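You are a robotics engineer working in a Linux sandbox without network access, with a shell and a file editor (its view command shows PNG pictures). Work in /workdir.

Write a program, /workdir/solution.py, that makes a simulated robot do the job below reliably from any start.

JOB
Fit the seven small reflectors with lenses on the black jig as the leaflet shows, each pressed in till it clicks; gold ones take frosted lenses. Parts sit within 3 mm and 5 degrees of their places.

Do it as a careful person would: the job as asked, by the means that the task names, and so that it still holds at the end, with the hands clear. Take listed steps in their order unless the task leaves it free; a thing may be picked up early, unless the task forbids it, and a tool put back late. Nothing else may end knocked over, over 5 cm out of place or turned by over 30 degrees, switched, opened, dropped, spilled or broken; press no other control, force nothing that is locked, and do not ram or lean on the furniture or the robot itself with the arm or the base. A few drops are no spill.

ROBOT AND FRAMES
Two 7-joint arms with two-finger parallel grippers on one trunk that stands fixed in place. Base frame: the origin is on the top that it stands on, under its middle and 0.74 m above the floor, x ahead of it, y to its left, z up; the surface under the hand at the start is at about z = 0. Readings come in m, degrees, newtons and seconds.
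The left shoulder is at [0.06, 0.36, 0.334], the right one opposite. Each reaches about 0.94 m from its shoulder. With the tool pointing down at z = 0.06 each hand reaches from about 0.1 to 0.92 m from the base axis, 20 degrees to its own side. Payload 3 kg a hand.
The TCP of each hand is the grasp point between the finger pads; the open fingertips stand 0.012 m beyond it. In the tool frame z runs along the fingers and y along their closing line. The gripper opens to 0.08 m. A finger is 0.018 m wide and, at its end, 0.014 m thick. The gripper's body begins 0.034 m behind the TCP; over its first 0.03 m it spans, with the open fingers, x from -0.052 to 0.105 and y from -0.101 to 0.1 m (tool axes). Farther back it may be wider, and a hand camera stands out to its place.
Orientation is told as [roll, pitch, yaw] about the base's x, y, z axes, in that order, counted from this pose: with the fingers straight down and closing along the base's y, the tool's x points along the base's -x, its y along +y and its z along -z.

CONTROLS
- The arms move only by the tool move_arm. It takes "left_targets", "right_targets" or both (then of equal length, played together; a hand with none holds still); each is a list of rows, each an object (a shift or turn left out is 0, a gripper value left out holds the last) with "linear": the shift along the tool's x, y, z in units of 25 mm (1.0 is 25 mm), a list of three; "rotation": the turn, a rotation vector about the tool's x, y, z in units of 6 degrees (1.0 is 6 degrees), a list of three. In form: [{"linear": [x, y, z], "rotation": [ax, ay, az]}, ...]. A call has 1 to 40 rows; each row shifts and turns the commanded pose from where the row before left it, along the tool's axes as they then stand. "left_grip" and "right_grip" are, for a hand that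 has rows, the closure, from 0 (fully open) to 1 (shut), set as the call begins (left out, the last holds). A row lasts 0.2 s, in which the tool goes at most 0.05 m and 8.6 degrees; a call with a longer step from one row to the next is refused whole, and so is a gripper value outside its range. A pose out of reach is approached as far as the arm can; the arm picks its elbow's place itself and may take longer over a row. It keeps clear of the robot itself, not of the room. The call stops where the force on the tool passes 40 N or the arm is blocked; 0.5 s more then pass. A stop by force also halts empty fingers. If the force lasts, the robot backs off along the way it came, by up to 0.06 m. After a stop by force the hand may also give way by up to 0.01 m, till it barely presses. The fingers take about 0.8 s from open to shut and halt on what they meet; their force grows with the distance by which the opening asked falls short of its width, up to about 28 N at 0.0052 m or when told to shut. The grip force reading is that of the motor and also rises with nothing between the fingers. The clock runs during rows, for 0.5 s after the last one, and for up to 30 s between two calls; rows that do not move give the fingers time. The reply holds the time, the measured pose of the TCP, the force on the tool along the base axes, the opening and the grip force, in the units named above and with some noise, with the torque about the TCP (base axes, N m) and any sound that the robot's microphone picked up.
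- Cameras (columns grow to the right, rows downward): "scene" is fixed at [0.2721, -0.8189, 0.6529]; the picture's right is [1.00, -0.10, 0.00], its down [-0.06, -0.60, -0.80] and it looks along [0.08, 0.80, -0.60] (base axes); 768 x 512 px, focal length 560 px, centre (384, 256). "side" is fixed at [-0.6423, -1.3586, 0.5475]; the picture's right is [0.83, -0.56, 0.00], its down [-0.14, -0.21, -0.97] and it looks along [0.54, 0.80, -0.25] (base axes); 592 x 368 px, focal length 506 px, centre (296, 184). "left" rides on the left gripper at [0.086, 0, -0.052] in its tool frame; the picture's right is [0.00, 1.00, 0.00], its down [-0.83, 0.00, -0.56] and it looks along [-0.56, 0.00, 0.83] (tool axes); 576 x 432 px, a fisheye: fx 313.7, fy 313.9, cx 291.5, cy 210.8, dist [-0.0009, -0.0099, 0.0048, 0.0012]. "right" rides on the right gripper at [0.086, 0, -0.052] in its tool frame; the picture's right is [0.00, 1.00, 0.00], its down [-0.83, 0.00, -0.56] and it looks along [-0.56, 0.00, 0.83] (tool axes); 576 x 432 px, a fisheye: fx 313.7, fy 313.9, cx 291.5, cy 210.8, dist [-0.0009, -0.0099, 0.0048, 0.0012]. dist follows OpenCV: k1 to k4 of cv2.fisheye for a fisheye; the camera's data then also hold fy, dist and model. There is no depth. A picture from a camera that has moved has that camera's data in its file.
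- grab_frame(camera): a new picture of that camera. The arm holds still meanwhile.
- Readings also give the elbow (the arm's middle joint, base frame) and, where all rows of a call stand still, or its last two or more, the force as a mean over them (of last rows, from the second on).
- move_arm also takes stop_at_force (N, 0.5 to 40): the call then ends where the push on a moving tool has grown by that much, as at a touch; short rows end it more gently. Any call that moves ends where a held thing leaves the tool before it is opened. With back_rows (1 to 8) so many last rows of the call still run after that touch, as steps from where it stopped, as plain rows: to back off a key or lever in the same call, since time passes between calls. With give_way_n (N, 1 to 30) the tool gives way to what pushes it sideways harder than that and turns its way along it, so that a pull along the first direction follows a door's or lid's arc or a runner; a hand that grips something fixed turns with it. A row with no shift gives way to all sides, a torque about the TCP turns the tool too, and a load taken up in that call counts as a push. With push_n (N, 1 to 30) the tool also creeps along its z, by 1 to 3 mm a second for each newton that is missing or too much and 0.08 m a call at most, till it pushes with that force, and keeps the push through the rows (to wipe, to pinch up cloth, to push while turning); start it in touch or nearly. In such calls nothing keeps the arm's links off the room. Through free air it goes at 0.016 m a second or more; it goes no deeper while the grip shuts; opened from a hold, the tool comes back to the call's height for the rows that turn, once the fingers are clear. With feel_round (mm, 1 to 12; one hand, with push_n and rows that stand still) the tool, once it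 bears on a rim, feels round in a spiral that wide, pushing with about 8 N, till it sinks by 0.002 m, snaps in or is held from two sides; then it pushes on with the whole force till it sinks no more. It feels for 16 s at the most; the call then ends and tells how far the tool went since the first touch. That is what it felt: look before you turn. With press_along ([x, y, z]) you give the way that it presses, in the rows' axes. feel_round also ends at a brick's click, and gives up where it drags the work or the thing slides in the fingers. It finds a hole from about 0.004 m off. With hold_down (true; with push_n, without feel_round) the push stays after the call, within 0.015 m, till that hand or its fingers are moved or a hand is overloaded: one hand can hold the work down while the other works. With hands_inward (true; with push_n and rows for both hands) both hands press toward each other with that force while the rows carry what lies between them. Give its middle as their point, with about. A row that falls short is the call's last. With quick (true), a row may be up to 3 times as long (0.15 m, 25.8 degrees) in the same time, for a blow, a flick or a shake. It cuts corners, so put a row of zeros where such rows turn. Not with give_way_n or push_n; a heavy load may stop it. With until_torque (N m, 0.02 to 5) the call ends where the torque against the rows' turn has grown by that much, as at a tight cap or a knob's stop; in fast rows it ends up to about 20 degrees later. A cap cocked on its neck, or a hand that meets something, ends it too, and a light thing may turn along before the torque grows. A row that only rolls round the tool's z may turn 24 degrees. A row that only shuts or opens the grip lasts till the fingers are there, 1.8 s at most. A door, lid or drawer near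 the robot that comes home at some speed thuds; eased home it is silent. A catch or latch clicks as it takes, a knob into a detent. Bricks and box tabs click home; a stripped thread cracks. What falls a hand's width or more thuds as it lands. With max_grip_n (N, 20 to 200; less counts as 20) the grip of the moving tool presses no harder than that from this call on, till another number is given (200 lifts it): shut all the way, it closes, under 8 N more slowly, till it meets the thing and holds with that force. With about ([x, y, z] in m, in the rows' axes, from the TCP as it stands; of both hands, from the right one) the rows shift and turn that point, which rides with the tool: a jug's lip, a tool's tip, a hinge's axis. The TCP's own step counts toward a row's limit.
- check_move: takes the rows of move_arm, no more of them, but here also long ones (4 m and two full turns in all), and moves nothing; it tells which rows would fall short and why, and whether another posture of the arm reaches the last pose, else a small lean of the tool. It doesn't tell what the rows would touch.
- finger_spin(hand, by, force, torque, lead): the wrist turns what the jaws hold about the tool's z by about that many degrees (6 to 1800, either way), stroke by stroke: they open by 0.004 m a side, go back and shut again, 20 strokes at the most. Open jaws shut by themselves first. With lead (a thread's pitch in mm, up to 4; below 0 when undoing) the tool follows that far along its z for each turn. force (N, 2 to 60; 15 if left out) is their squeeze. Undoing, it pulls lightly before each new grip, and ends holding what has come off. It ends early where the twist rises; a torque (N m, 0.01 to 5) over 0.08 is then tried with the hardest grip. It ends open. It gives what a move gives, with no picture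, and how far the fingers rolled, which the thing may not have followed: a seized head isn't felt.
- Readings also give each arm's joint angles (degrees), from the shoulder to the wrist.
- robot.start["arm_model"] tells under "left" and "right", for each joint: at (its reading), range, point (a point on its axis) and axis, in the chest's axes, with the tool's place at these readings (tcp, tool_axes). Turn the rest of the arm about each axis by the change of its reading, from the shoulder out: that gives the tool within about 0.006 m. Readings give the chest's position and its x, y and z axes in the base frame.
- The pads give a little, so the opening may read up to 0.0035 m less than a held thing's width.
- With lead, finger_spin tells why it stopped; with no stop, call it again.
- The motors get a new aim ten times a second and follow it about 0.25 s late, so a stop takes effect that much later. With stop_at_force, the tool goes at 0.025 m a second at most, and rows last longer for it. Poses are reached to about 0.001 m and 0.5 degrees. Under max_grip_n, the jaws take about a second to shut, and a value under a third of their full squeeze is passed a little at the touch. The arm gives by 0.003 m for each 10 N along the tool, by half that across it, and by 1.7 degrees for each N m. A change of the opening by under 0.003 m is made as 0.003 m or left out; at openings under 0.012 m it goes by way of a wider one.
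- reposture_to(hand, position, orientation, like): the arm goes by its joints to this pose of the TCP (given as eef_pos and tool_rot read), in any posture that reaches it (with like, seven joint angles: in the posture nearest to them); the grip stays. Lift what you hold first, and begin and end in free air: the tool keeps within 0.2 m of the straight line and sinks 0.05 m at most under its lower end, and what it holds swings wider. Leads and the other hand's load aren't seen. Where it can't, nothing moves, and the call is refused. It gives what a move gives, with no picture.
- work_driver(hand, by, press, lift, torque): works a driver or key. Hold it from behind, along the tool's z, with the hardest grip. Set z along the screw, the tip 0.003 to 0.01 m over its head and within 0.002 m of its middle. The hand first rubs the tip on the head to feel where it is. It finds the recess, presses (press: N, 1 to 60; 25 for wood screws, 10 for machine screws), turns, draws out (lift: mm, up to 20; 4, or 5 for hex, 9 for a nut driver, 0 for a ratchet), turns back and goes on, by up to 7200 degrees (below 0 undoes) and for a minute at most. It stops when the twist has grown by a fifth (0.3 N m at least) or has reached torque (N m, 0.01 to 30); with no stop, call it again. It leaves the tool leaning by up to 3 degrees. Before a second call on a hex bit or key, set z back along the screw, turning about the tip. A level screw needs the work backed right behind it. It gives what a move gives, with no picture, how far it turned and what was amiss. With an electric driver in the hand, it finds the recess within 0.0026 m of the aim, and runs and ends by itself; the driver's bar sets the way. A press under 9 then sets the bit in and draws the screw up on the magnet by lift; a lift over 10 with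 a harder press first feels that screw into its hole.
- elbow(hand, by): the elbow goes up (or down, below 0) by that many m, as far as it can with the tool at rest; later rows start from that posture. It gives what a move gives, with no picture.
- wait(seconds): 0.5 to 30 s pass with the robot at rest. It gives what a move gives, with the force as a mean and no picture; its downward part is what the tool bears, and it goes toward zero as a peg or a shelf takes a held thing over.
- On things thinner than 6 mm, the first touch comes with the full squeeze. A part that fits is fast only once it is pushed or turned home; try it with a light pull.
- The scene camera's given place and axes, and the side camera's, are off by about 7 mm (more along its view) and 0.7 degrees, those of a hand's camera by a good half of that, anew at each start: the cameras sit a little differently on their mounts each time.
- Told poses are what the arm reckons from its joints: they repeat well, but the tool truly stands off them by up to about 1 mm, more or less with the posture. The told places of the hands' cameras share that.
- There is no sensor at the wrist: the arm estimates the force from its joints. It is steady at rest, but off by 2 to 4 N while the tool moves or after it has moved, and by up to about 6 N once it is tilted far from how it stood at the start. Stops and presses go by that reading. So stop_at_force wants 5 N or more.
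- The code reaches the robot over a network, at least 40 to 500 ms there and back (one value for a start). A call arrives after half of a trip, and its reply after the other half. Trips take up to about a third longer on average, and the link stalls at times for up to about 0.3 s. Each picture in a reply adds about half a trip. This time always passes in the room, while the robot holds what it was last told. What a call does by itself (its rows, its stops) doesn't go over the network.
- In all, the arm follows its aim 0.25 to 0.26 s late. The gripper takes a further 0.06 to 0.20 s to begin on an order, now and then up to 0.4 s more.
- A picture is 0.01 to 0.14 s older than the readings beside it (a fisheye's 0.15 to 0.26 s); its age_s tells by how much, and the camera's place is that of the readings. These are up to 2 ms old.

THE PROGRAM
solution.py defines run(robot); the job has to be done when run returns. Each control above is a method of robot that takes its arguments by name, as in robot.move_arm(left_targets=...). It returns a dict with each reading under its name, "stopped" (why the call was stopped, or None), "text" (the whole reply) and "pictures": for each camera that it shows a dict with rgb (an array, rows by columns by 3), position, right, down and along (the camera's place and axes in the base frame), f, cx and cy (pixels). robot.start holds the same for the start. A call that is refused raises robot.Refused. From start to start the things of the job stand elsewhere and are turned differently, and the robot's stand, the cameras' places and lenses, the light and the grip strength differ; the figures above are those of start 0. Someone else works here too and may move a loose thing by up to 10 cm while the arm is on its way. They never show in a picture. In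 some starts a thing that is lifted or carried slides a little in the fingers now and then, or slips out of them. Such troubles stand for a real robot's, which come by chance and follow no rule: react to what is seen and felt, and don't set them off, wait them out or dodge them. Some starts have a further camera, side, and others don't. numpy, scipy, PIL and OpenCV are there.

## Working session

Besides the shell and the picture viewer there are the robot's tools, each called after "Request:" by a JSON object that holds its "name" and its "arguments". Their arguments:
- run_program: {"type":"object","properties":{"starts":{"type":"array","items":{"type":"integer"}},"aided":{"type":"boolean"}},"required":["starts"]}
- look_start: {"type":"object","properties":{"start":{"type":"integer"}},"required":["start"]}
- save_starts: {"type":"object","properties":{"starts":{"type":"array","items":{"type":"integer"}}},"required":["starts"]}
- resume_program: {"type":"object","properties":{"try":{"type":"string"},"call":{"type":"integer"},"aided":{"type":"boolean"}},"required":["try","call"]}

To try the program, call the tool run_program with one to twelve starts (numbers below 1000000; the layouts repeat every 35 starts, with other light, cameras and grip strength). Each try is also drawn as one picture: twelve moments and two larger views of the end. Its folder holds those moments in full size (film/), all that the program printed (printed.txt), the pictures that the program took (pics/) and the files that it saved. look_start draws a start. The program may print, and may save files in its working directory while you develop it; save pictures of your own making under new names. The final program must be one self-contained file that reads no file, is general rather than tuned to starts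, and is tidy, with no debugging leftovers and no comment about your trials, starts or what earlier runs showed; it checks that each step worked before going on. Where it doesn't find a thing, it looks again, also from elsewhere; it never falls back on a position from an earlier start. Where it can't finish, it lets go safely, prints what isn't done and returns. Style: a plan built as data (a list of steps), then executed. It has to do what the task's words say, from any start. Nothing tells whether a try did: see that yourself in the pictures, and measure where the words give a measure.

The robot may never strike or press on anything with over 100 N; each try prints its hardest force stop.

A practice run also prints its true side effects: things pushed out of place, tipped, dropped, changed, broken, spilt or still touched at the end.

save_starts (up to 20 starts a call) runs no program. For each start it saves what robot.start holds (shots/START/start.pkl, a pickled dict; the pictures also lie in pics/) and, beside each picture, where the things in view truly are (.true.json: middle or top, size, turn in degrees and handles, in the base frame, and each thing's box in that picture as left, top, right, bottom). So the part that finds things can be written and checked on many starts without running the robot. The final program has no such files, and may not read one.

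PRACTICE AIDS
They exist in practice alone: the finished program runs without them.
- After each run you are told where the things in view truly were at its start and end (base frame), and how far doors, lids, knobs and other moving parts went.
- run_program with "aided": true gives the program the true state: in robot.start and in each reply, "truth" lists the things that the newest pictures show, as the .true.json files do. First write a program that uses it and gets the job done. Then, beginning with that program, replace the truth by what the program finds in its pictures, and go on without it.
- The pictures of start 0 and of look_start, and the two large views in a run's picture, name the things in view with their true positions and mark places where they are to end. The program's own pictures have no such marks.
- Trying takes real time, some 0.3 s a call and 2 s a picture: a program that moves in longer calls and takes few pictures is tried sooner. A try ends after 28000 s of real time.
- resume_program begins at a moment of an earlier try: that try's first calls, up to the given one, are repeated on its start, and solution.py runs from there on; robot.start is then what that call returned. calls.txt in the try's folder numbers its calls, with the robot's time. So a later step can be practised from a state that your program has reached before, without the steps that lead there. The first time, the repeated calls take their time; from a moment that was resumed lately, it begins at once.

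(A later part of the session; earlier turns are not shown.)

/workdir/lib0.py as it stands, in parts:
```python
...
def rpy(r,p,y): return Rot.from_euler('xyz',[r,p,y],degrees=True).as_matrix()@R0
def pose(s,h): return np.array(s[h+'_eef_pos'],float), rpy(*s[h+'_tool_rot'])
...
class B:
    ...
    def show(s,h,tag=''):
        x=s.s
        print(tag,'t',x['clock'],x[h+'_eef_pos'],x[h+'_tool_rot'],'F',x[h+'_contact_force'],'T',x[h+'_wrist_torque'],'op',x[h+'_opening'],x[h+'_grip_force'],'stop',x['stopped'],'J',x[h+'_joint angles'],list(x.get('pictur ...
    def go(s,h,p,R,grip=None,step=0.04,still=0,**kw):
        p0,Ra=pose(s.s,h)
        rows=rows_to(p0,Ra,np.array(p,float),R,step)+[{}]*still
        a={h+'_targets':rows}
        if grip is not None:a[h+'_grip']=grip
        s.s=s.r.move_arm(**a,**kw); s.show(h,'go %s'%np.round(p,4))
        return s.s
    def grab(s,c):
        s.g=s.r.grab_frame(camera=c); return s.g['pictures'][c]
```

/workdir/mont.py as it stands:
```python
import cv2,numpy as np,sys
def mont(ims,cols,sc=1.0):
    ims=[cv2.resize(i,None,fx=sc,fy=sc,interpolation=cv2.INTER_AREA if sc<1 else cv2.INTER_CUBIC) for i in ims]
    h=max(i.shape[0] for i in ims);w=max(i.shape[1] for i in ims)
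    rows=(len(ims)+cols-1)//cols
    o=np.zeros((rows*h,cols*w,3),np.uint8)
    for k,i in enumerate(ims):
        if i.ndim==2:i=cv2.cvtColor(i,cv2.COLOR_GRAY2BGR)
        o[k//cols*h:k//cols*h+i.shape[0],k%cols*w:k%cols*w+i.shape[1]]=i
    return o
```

View /workdir/v/a.png

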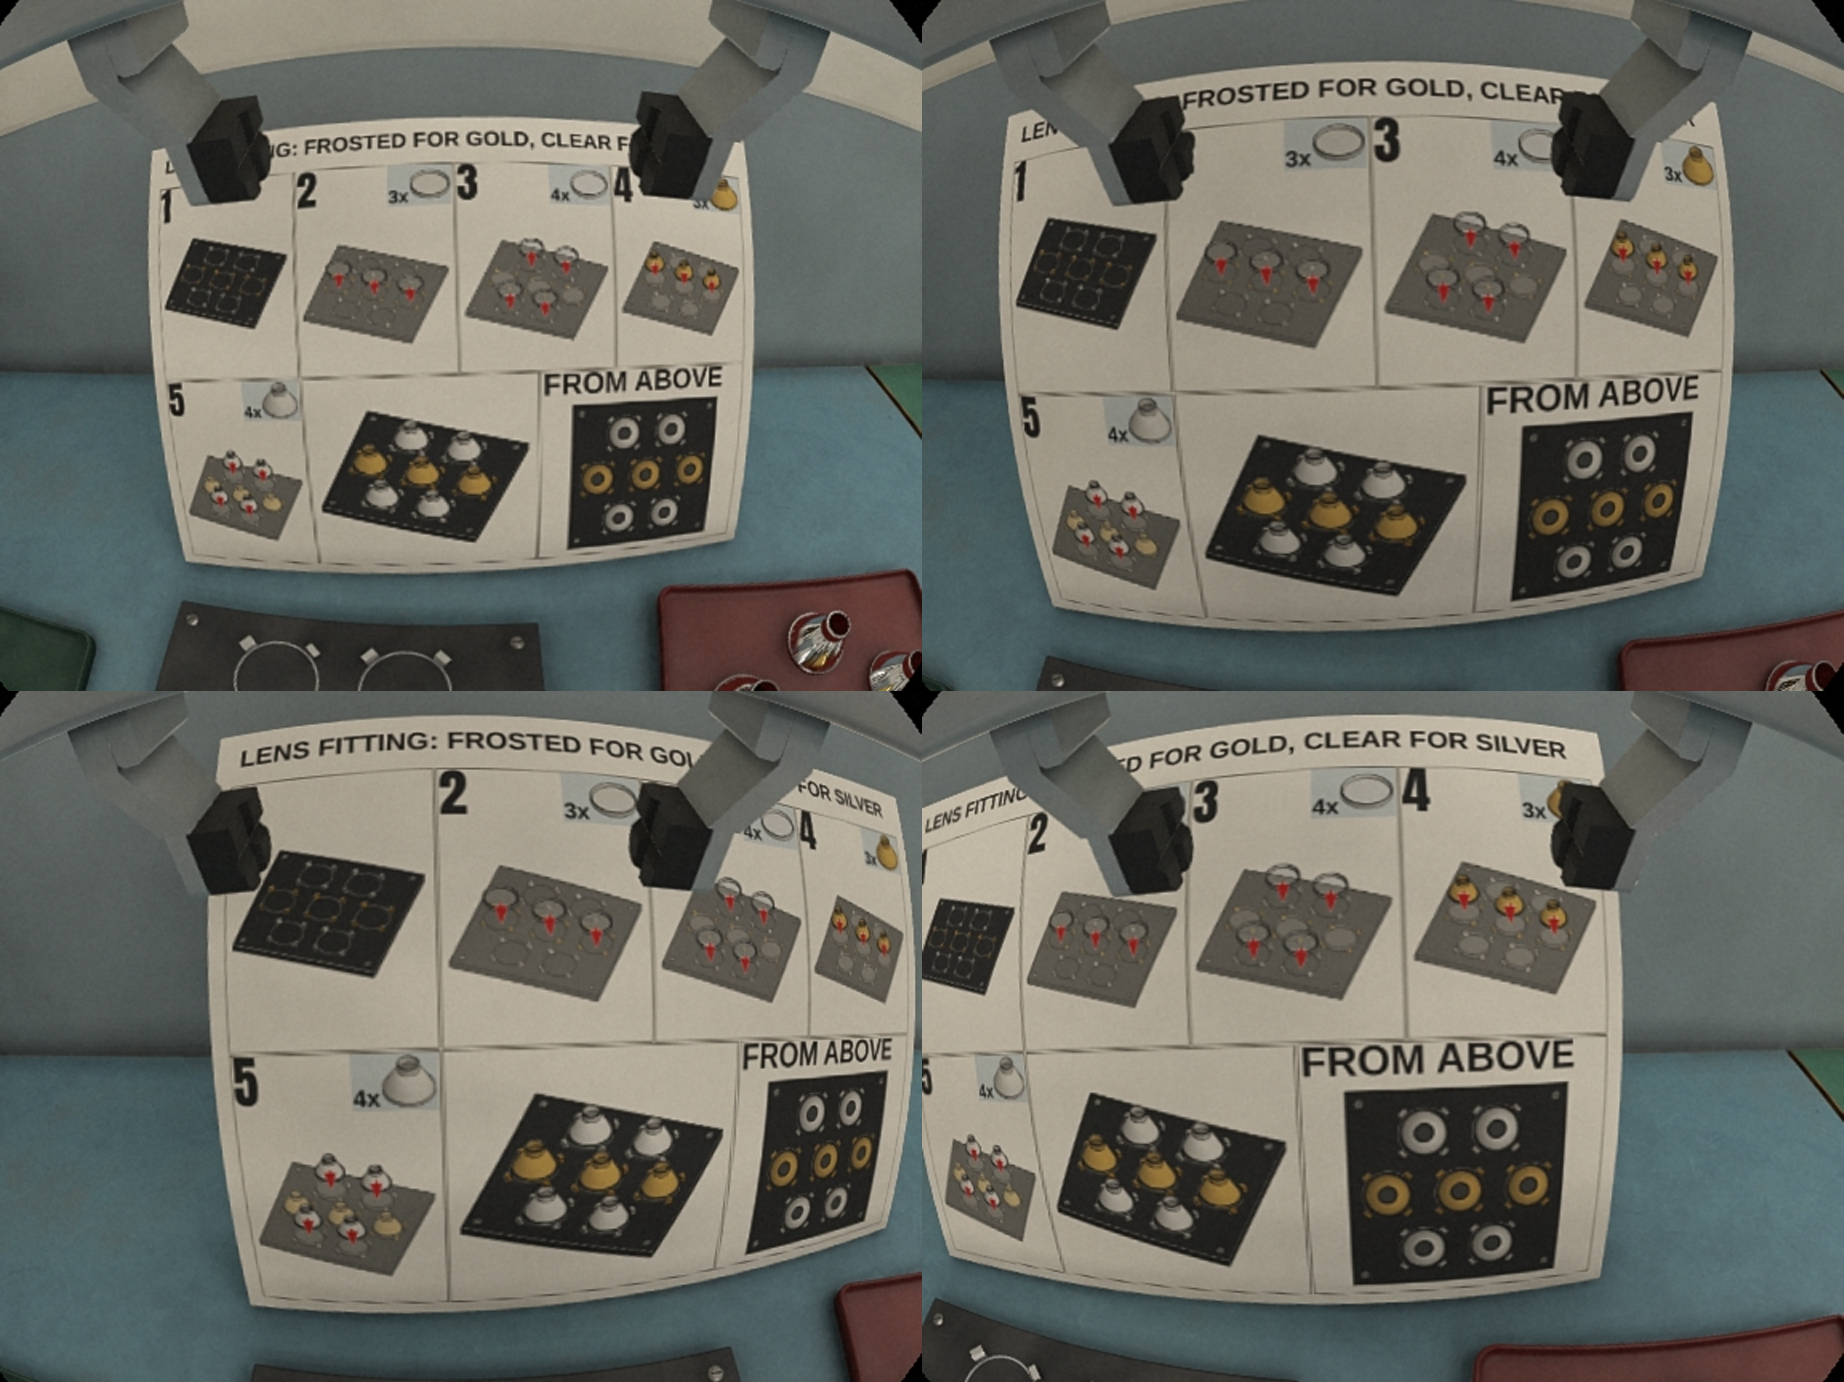

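View /workdir/v/b.png

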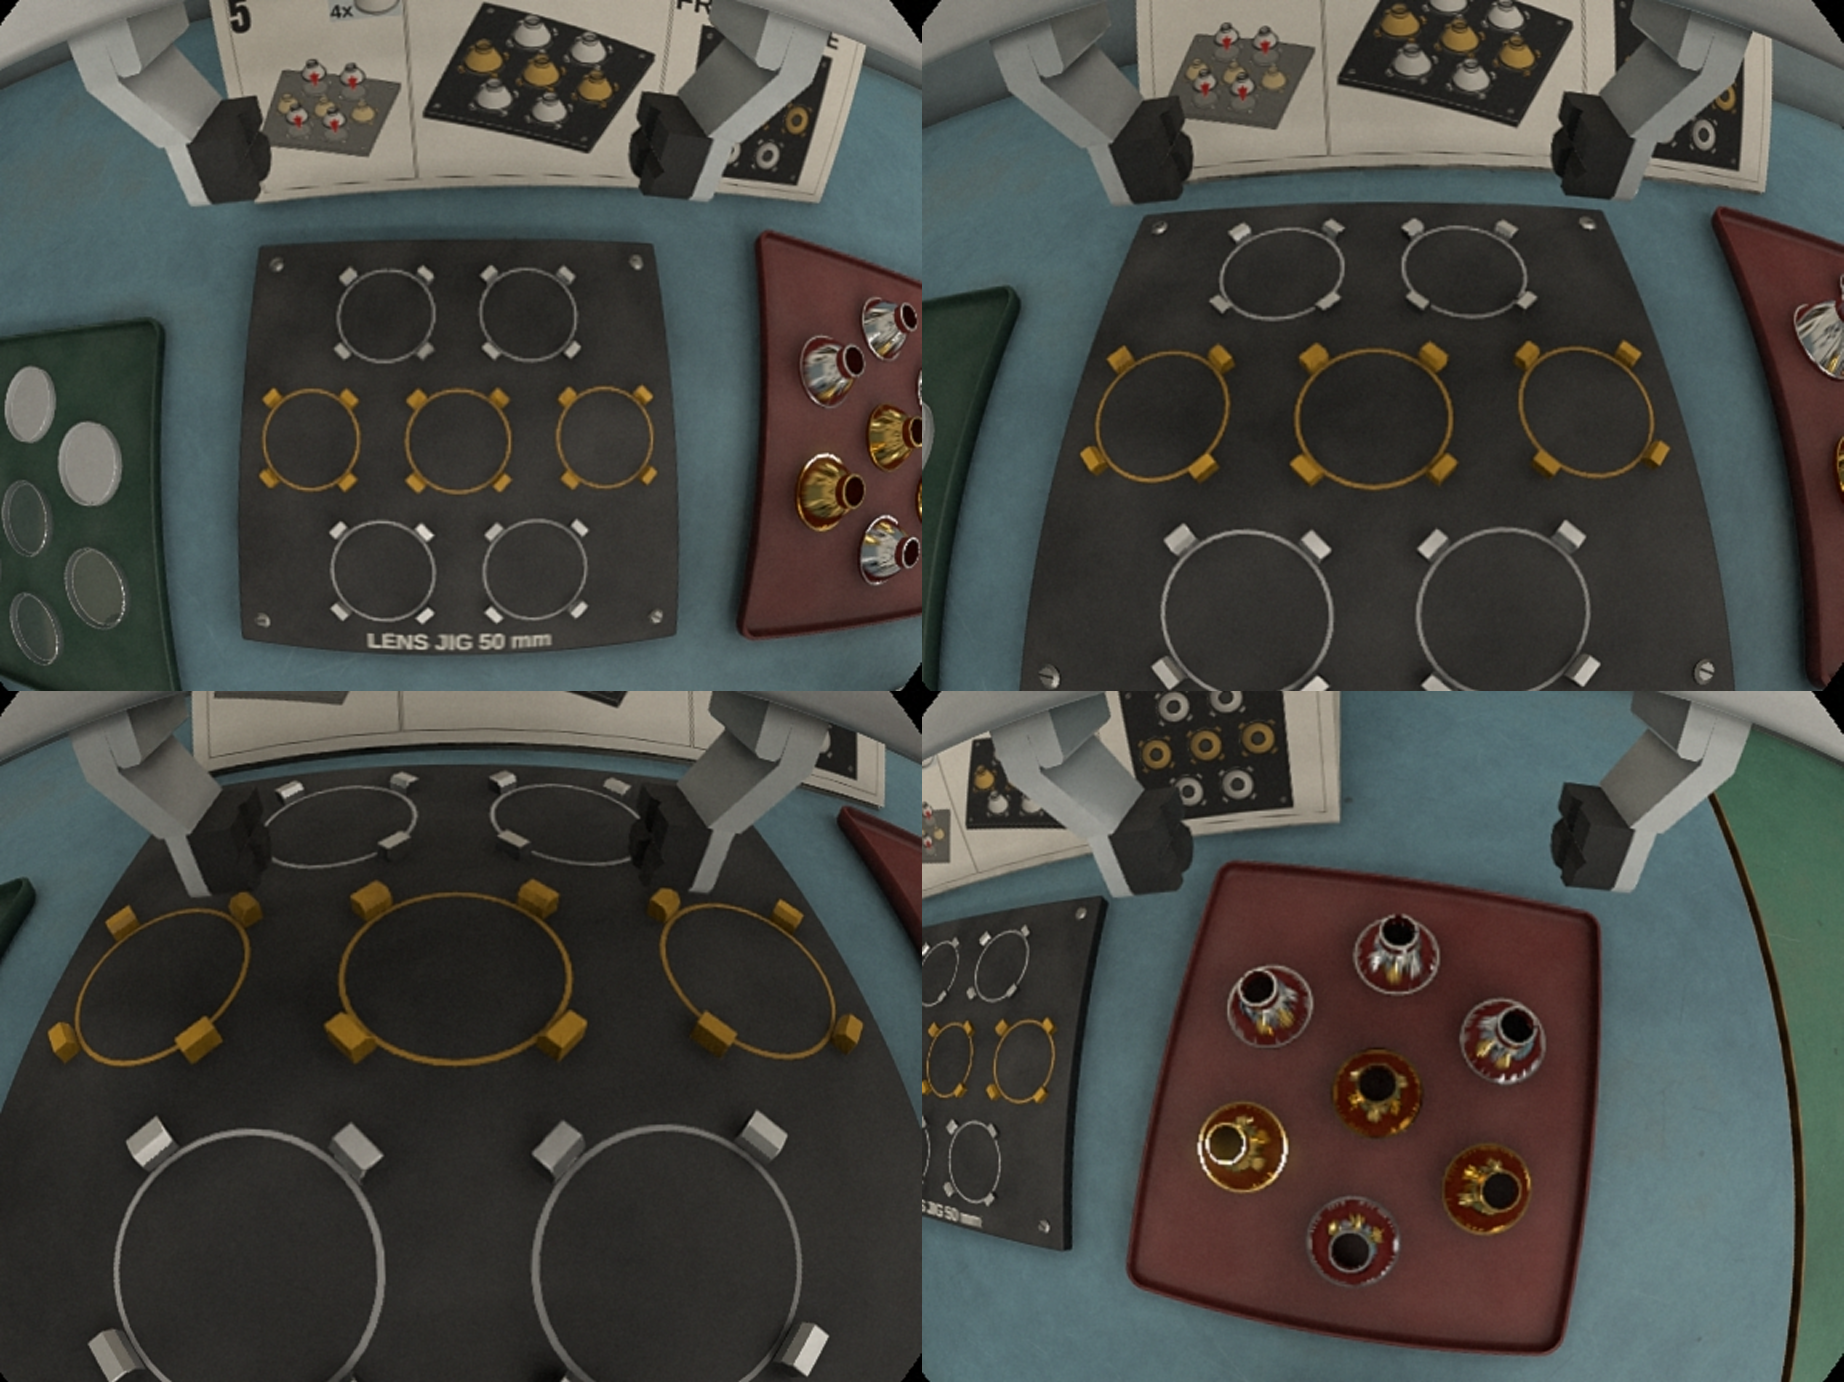

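View /workdir/v/c.png

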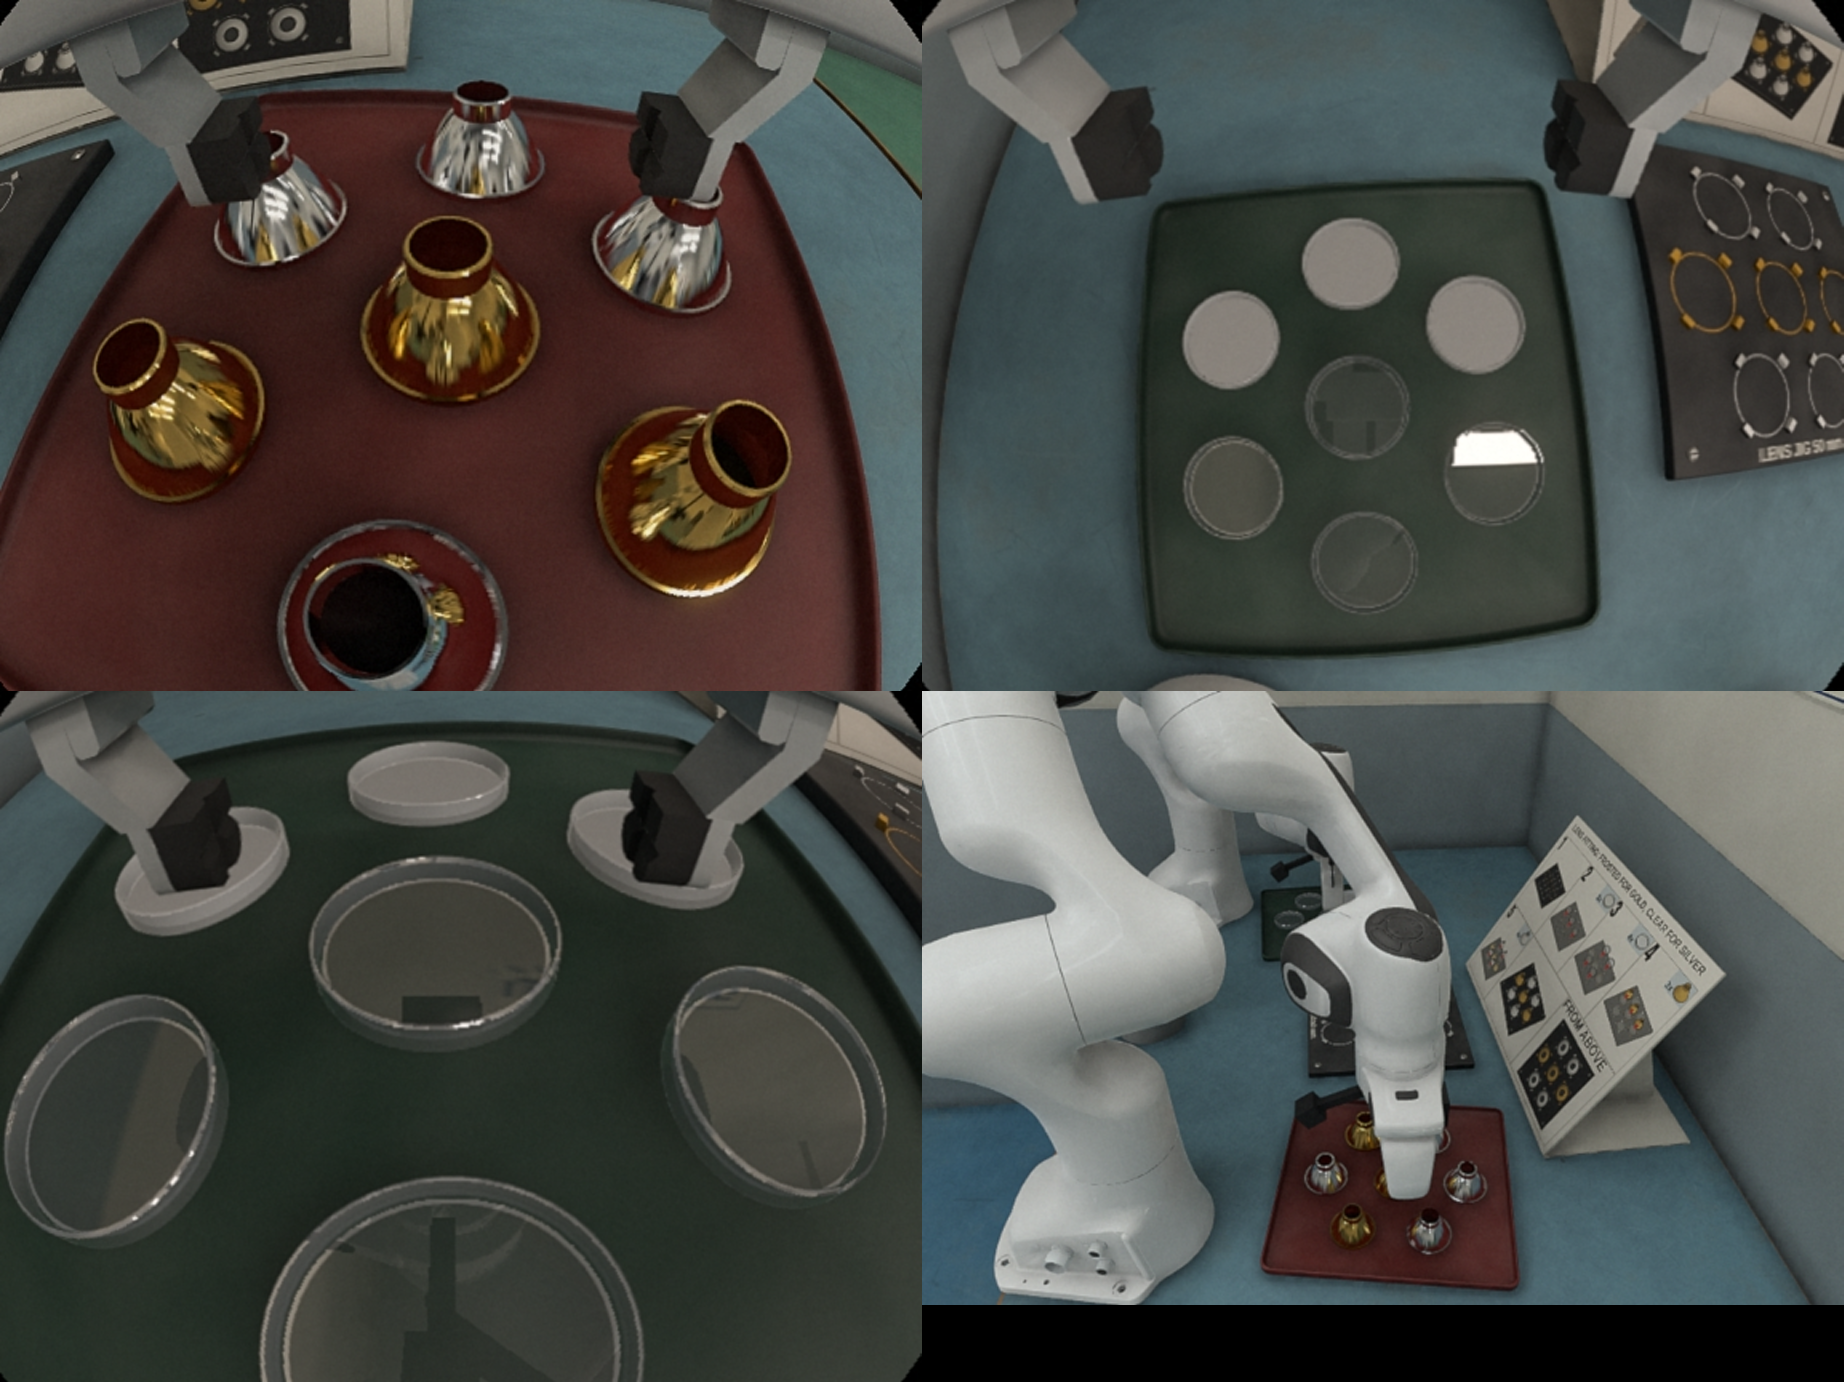

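```bash
cd /workdir; cat > cam.py <<'E'
import numpy as np, cv2, json
from scipy.spatial.transform import Rotation as Rot
def load(path):
    d=json.load(open(path+'.json')); d['rgb']=cv2.imread(path+'.png')[:,:,::-1].copy(); return d
def axes(d):
    M=np.array([d['right'],d['down'],d['along']],float).T
    u,_,vt=np.linalg.svd(M); return u@vt
def project(d,P,corr=None):
    R=axes(d); t=np.array(d['position'],float)
    if corr is not None:
        t=t+R@corr[:3]; R=R@Rot.from_rotvec(corr[3:6]).as_matrix()
    q=(P-t)@R
    if d.get('model')=='fisheye':
        r=np.hypot(q[...,0],q[...,1])+1e-12; th=np.arctan2(r,q[...,2]); k=d['dist']; t2=th*th
        s=th*(1+t2*(k[0]+t2*(k[1]+t2*(k[2]+t2*k[3]))))/r
        return np.stack([d['f']*s*q[...,0]+d['cx'],d['fy']*s*q[...,1]+d['cy']],-1)
    return np.stack([d['f']*q[...,0]/q[...,2]+d['cx'],d['f']*q[...,1]/q[...,2]+d['cy']],-1)
def rect(d,c,half,z,res,corr=None):
    g=np.arange(-half,half+1e-9,res)
    X,Y=np.meshgrid(c[0]-g,c[1]-g,indexing='ij')
    uv=project(d,np.stack([X,Y,np.full_like(X,z)],-1),corr).astype(np.float32)
    return cv2.remap(d['rgb'],uv[...,0],uv[...,1],cv2.INTER_CUBIC)
E
python3 -c "
from cam import *
from mont import mont
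ims=[rect(load('runs/004_start0/pics/'+n),(0.36,-0.02),0.15,0.012,0.0004)[:,:,::-1] for n in ('014_right','016_right','018_right','030_scene')]
cv2.imwrite('v/a.png',mont(ims,2))
"
cat > fk.py <<'E'
import numpy as np,pickle
from scipy.spatial.transform import Rotation as Rot
M=pickle.load(open('shots/0/start.pkl','rb'))['arm_model']
def fk(h,J):
    m=M[h];R=np.eye(3);t=np.zeros(3);pts=[]
    for a,p,at,j in zip(m['axis'],m['point'],m['at'],J):
        a=np.array(a)/np.linalg.norm(a);p=np.array(p)
        pts.append(R@p+t)
        Q=Rot.from_rotvec(a*np.radians(j-at)).as_matrix()
        t=t+R@(p-Q@p);R=R@Q
    pts.append(R@np.array(m['tcp'])+t)
    return np.array(pts)+[0,0,0.3342],R@np.array(m['tool_axes']).T
if __name__=='__main__':
    print(fk('left',[-60.7,-33.4,111.2,171.0,97.3,30.9,-44.1])[0].round(3))
    print(fk('right',[-67.9,-38.3,99.0,168.0,83.6,38.1,-48.3])[0].round(3))
E
python3 fk.py
```

```text
[[ 0.06   0.36   0.334]
 [ 0.06   0.36   0.334]
 [-0.025  0.208  0.598]
 [ 0.03   0.149  0.582]
 [ 0.223  0.223  0.248]
 [ 0.223  0.223  0.248]
 [ 0.286  0.285  0.141]
 [ 0.286  0.285  0.041]]
[[ 0.06  -0.36   0.334]
 [ 0.06  -0.36   0.334]
 [-0.014 -0.179  0.582]
 [ 0.058 -0.139  0.574]
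 [ 0.281 -0.266  0.277]
 [ 0.281 -0.266  0.277]
 [ 0.339 -0.332  0.17 ]
 [ 0.339 -0.332  0.07 ]]
```

View /workdir/v/a.png

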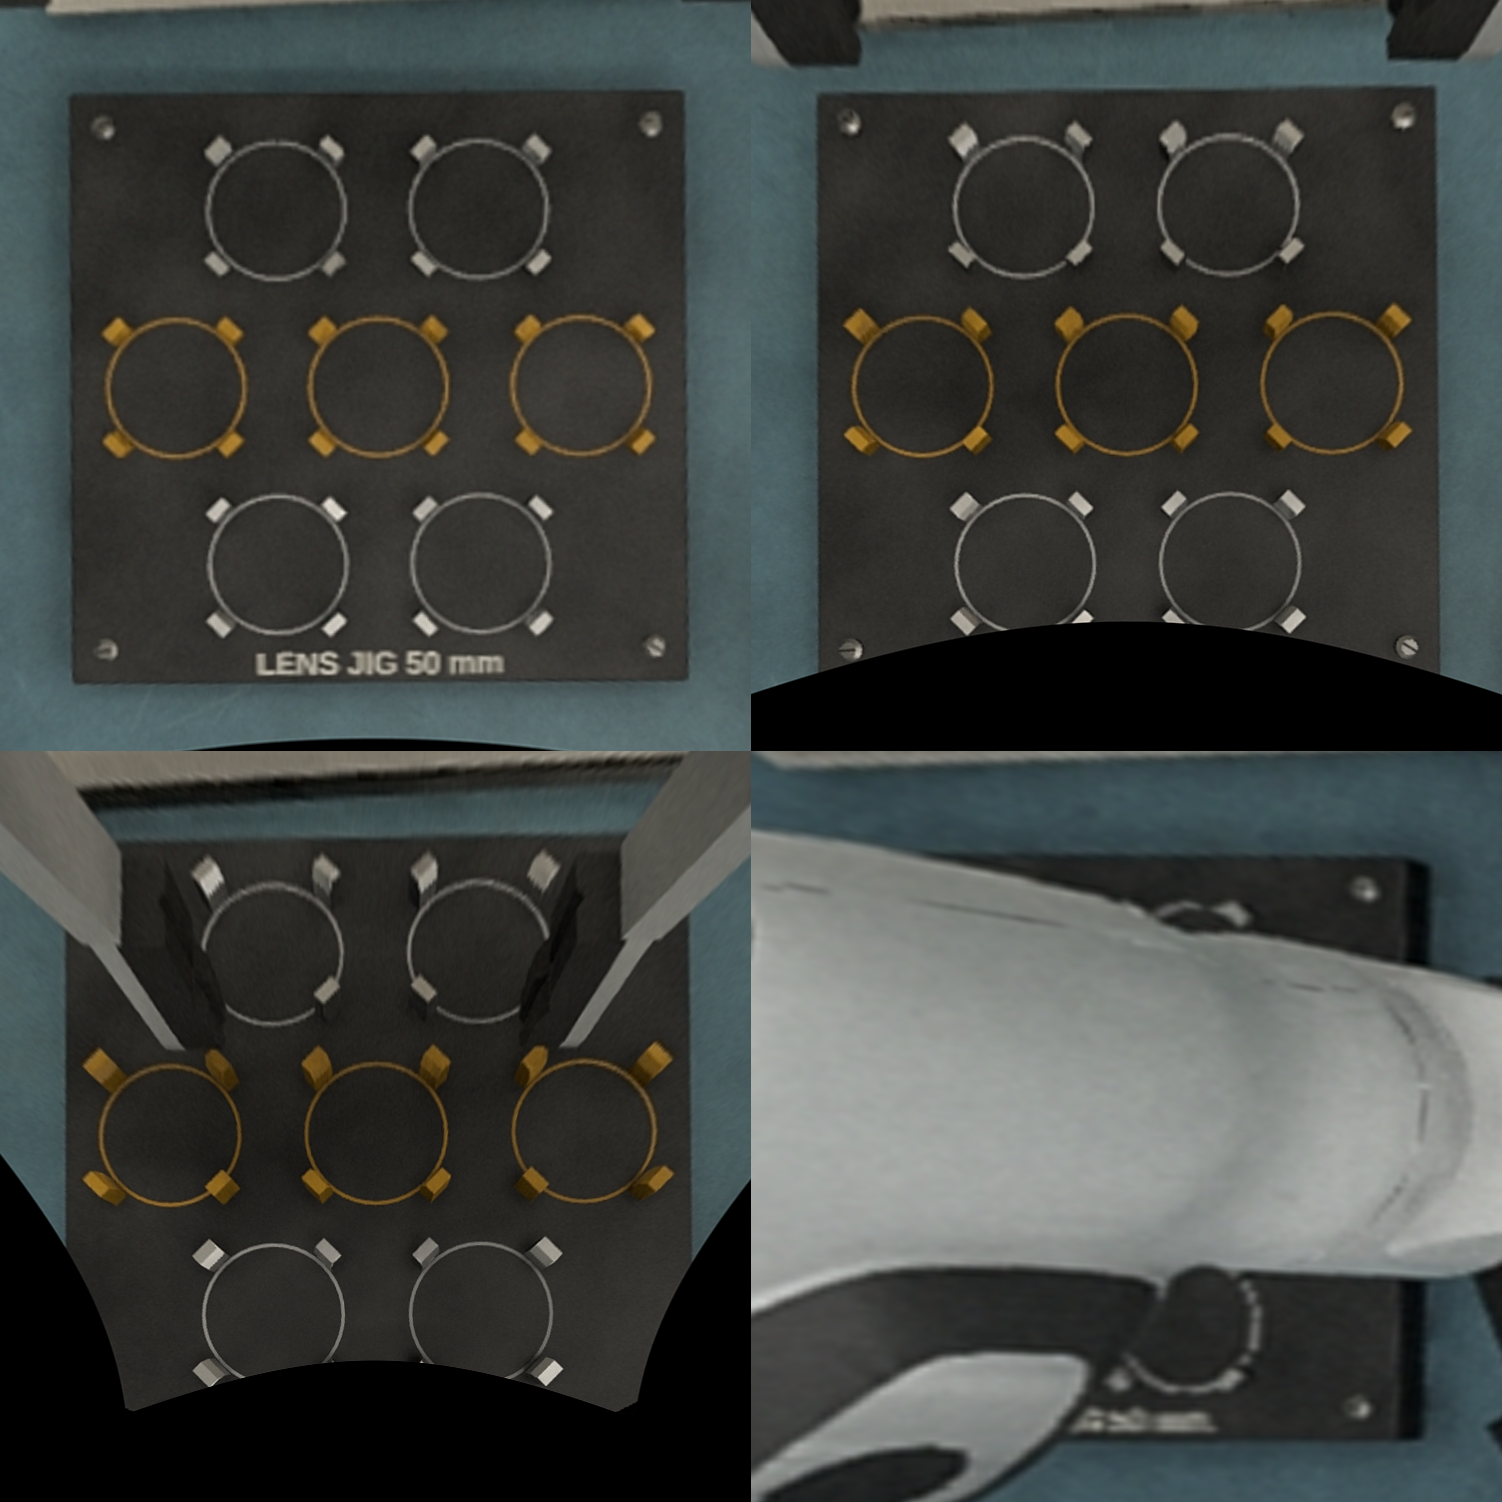

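```bash
cd /workdir; cat > t1.py <<'E'
from cam import *
from mont import mont
import time
def find_jig(d,z=0.012,res=0.001):
    xs=np.arange(0.05,0.65,res);ys=np.arange(-0.5,0.6,res)
    X,Y=np.meshgrid(xs,ys,indexing='ij')
    uv=project(d,np.stack([X,Y,np.full_like(X,z)],-1)).astype(np.float32)
    im=cv2.remap(d['rgb'],uv[...,0],uv[...,1],cv2.INTER_LINEAR,borderMode=cv2.BORDER_REPLICATE).astype(np.float32)
    g=np.log(im[...,0]+15)
    r=np.clip(cv2.GaussianBlur(g,(0,0),0.8)-cv2.GaussianBlur(g,(0,0),3),-0.15,0.15)
    k=np.zeros((65,65),np.float32);yy,xx=np.mgrid[-32:33,-32:33];k=np.exp(-(np.hypot(xx,yy)-27.7)**2/2).astype(np.float32);k/=k.sum()
    s=cv2.filter2D(r,-1,k);s=cv2.dilate(s,np.ones((3,3)))
    best=(-1,)
    P=np.pad(s,90)
    for a in np.arange(60,120,1.0):
        t=s.copy()
        for j in range(6):
            dx=int(round(81*np.cos(np.radians(a+60*j))));dy=int(round(81*np.sin(np.radians(a+60*j))))
            t+=P[90+dx:90+dx+s.shape[0],90+dy:90+dy+s.shape[1]]
        i=np.unravel_index(t.argmax(),t.shape)
        if t[i]>best[0]:best=(t[i]/1,xs[i[0]],ys[i[1]],a)
    return best
for s in range(35):
    d=load(f'shots/{s}/pics/000_scene');t=time.time()
    T=json.load(open(f'shots/{s}/pics/000_scene.true.json'))['things']
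    L=np.array([t['centre'] for t in T if 'lens' in t['name'] and 'leaf' not in t['name']]);R=np.array([t['centre'] for t in T if 'refl' in t['name']])
    lf=[t['centre'] for t in T if 'leaf' in t['name']]
    print(s,np.round(find_jig(d),3),'minL',np.hypot(L[:,0]-.06,L[:,1]-.36).min().round(3),'minR',np.hypot(R[:,0]-.06,R[:,1]+.36).min().round(3),'pole',np.hypot(R[:,0]-.06,R[:,1]).min().round(3),np.hypot(L[:,0]-.06,L[:,1]).min().round(3),lf,len(L),len(R))
E
python3 t1.py
```

```text
0 [ 7.39e-01  3.52e-01 -6.00e-03  8.90e+01] minL 0.165 minR 0.202 pole 0.358 0.284 [[0.612, -0.092, 0.133]] 7 7
1 [ 0.774  0.357  0.198 90.   ] minL 0.189 minR 0.246 pole 0.149 0.452 [[0.624, 0.132, 0.133]] 7 7
2 [ 8.24e-01  3.45e-01 -5.60e-02  9.00e+01] minL 0.192 minR 0.169 pole 0.35 0.255 [[0.62, -0.055, 0.133]] 7 7
3 [6.51e-01 3.62e-01 4.50e-02 9.00e+01] minL 0.179 minR 0.162 pole 0.28 0.349 [[0.627, 0.032, 0.133]] 7 7
4 [ 0.439  0.343  0.174 90.   ] minL 0.21 minR 0.219 pole 0.133 0.469 [[0.611, 0.174, 0.133]] 7 7
5 [ 0.648  0.298  0.214 69.   ] minL 0.203 minR 0.213 pole 0.38 0.24 [[0.613, -0.084, 0.133]] 7 7
6 [ 7.89e-01  3.61e-01 -1.60e-02  9.00e+01] minL 0.203 minR 0.213 pole 0.33 0.332 [[0.621, -0.061, 0.133]] 7 7
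7 [4.71e-01 3.69e-01 7.50e-02 9.00e+01] minL 0.217 minR 0.184 pole 0.193 0.411 [[0.629, 0.043, 0.133]] 7 7
8 [ 7.30e-01  3.68e-01 -2.50e-02  9.00e+01] minL 0.251 minR 0.19 pole 0.345 0.365 [[0.613, -0.067, 0.133]] 7 7
9 [6.62e-01 3.42e-01 3.20e-02 9.00e+01] minL 0.195 minR 0.203 pole 0.323 0.349 [[0.616, 0.061, 0.133]] 7 7
10 [6.80e-01 3.58e-01 7.80e-02 9.00e+01] minL 0.211 minR 0.198 pole 0.255 0.411 [[0.627, 0.131, 0.133]] 7 7
11 [ 0.585  0.347  0.17  91.   ] minL 0.215 minR 0.244 pole 0.18 0.492 [[0.619, 0.209, 0.133]] 7 7
12 [ 0.738  0.351  0.179 90.   ] minL 0.219 minR 0.234 pole 0.171 0.488 [[0.63, 0.156, 0.133]] 7 7
13 [ 0.529  0.341  0.174 90.   ] minL 0.196 minR 0.256 pole 0.124 0.464 [[0.624, 0.168, 0.133]] 7 7
14 [ 7.01e-01  3.44e-01 -1.40e-02  9.00e+01] minL 0.16 minR 0.188 pole 0.34 0.296 [[0.62, -0.075, 0.133]] 7 7
15 [4.61e-01 3.66e-01 7.50e-02 9.00e+01] minL 0.161 minR 0.238 pole 0.29 0.377 [[0.617, 0.097, 0.133]] 7 7
16 [ 6.77e-01  3.68e-01 -6.00e-03  9.00e+01] minL 0.184 minR 0.181 pole 0.317 0.315 [[0.619, 0.002, 0.133]] 7 7
17 [ 7.04e-01  3.56e-01 -6.00e-03  9.10e+01] minL 0.185 minR 0.202 pole 0.344 0.304 [[0.616, -0.02, 0.133]] 7 7
18 [7.01e-01 3.55e-01 3.10e-02 8.90e+01] minL 0.205 minR 0.283 pole 0.377 0.334 [[0.609, 0.123, 0.133]] 7 7
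19 [ 0.733  0.366  0.178 90.   ] minL 0.224 minR 0.253 pole 0.134 0.467 [[0.611, 0.115, 0.133]] 7 7
20 [ 6.81e-01  3.45e-01 -5.00e-03  9.00e+01] minL 0.185 minR 0.172 pole 0.329 0.303 [[0.619, -0.009, 0.133]] 7 7
21 [ 0.706  0.357  0.189 90.   ] minL 0.19 minR 0.24 pole 0.173 0.459 [[0.618, 0.135, 0.133]] 7 7
22 [6.87e-01 3.00e-01 3.50e-02 9.00e+01] minL 0.156 minR 0.163 pole 0.293 0.313 [[0.569, 0.008, 0.133]] 7 7
23 [ 6.82e-01  2.98e-01 -7.00e-02  9.00e+01] minL 0.175 minR 0.136 pole 0.326 0.25 [[0.573, -0.087, 0.133]] 7 7
24 [ 3.57e-01  3.45e-01 -3.90e-02  9.00e+01] minL 0.181 minR 0.197 pole 0.324 0.261 [[0.61, -0.037, 0.133]] 7 7
25 [ 7.27e-01  3.70e-01 -2.10e-02  9.00e+01] minL 0.195 minR 0.159 pole 0.333 0.295 [[0.622, 0.036, 0.133]] 7 7
26 [ 6.75e-01  3.56e-01 -2.00e-02  9.00e+01] minL 0.189 minR 0.157 pole 0.304 0.312 [[0.618, -0.059, 0.133]] 7 7
27 [6.75e-01 3.62e-01 9.00e-03 9.00e+01] minL 0.174 minR 0.161 pole 0.335 0.308 [[0.615, -0.086, 0.133]] 7 7
28 [ 7.04e-01  3.61e-01 -2.30e-02  8.90e+01] minL 0.213 minR 0.189 pole 0.348 0.332 [[0.62, -0.022, 0.133]] 7 7
29 [ 5.98e-01  3.57e-01 -2.10e-02  9.00e+01] minL 0.212 minR 0.178 pole 0.315 0.314 [[0.616, -0.038, 0.133]] 7 7
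30 [6.67e-01 3.56e-01 8.20e-02 9.00e+01] minL 0.207 minR 0.192 pole 0.235 0.383 [[0.623, -0.023, 0.133]] 7 7
31 [ 5.90e-01  3.53e-01 -1.90e-02  9.00e+01] minL 0.241 minR 0.186 pole 0.331 0.347 [[0.615, -0.132, 0.133]] 7 7
32 [ 6.59e-01  3.64e-01 -1.00e-02  9.00e+01] minL 0.173 minR 0.186 pole 0.325 0.3 [[0.608, -0.028, 0.133]] 7 7
33 [ 0.648  0.356  0.171 90.   ] minL 0.181 minR 0.264 pole 0.151 0.459 [[0.624, 0.18, 0.133]] 7 7
34 [ 0.756  0.354  0.185 90.   ] minL 0.17 minR 0.221 pole 0.138 0.436 [[0.613, 0.218, 0.133]] 7 7
```

```bash
cd /workdir; cat lib0.py > solution.py; cat >> solution.py <<'E'
def run(robot):
    b=B(robot)
    T=robot.start['truth']
    L=np.array([t['centre'] for t in T if 'lens' in t['name'] and 'leaf' not in t['name']]);R=np.array([t['centre'] for t in T if 'refl' in t['name']])
    jy=(L[:,1].mean()+R[:,1].mean())/2; jx=0.355
    for h,sg in (('left',1),('right',-1)):
        p,Q=pose(b.s,h); b.go(h,[p[0],p[1],0.34],Q)
        b.go(h,[0.42,0.42*sg,0.32],rpy(0,0,0))
    for h,sg in (('left',1),('right',-1)):
        b.go(h,[0.42,0.30*sg,0.30],rpy(0,25,0),still=1);b.grab(h)
        for p,r in (((jx+0.03,jy,0.13),(0,20,0)),((jx,jy+0.02*sg,0.12),(0,0,75*sg)),((jx,jy-0.02*sg,0.12),(0,0,-75*sg)),((jx+0.02,jy,0.06),(0,0,0))):
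            b.go(h,p,rpy(*r),still=1);b.grab(h)
        for i in range(3):
            b.s=robot.move_arm(**{h+'_targets':[{}]});b.show(h,'still')
        for d in (0.0003,0.0003,0.0003,-0.001):
            b.s=robot.move_arm(**{h+'_targets':[{'linear':[d/0.025,0,0]}]});b.show(h,'small')
        b.s=robot.wait(seconds=1);b.show(h,'wait')
        print(robot.check_move(**{h+'_targets':[{'linear':[0,0,-4]},{'linear':[10,12*sg,0]},{'linear':[0,0,5]}]}))
        b.go(h,[jx+0.02,jy,0.2],rpy(0,0,0))
        b.go(h,[0.42,0.42*sg,0.32],rpy(0,0,0))
E
```

```text
(no output)
```

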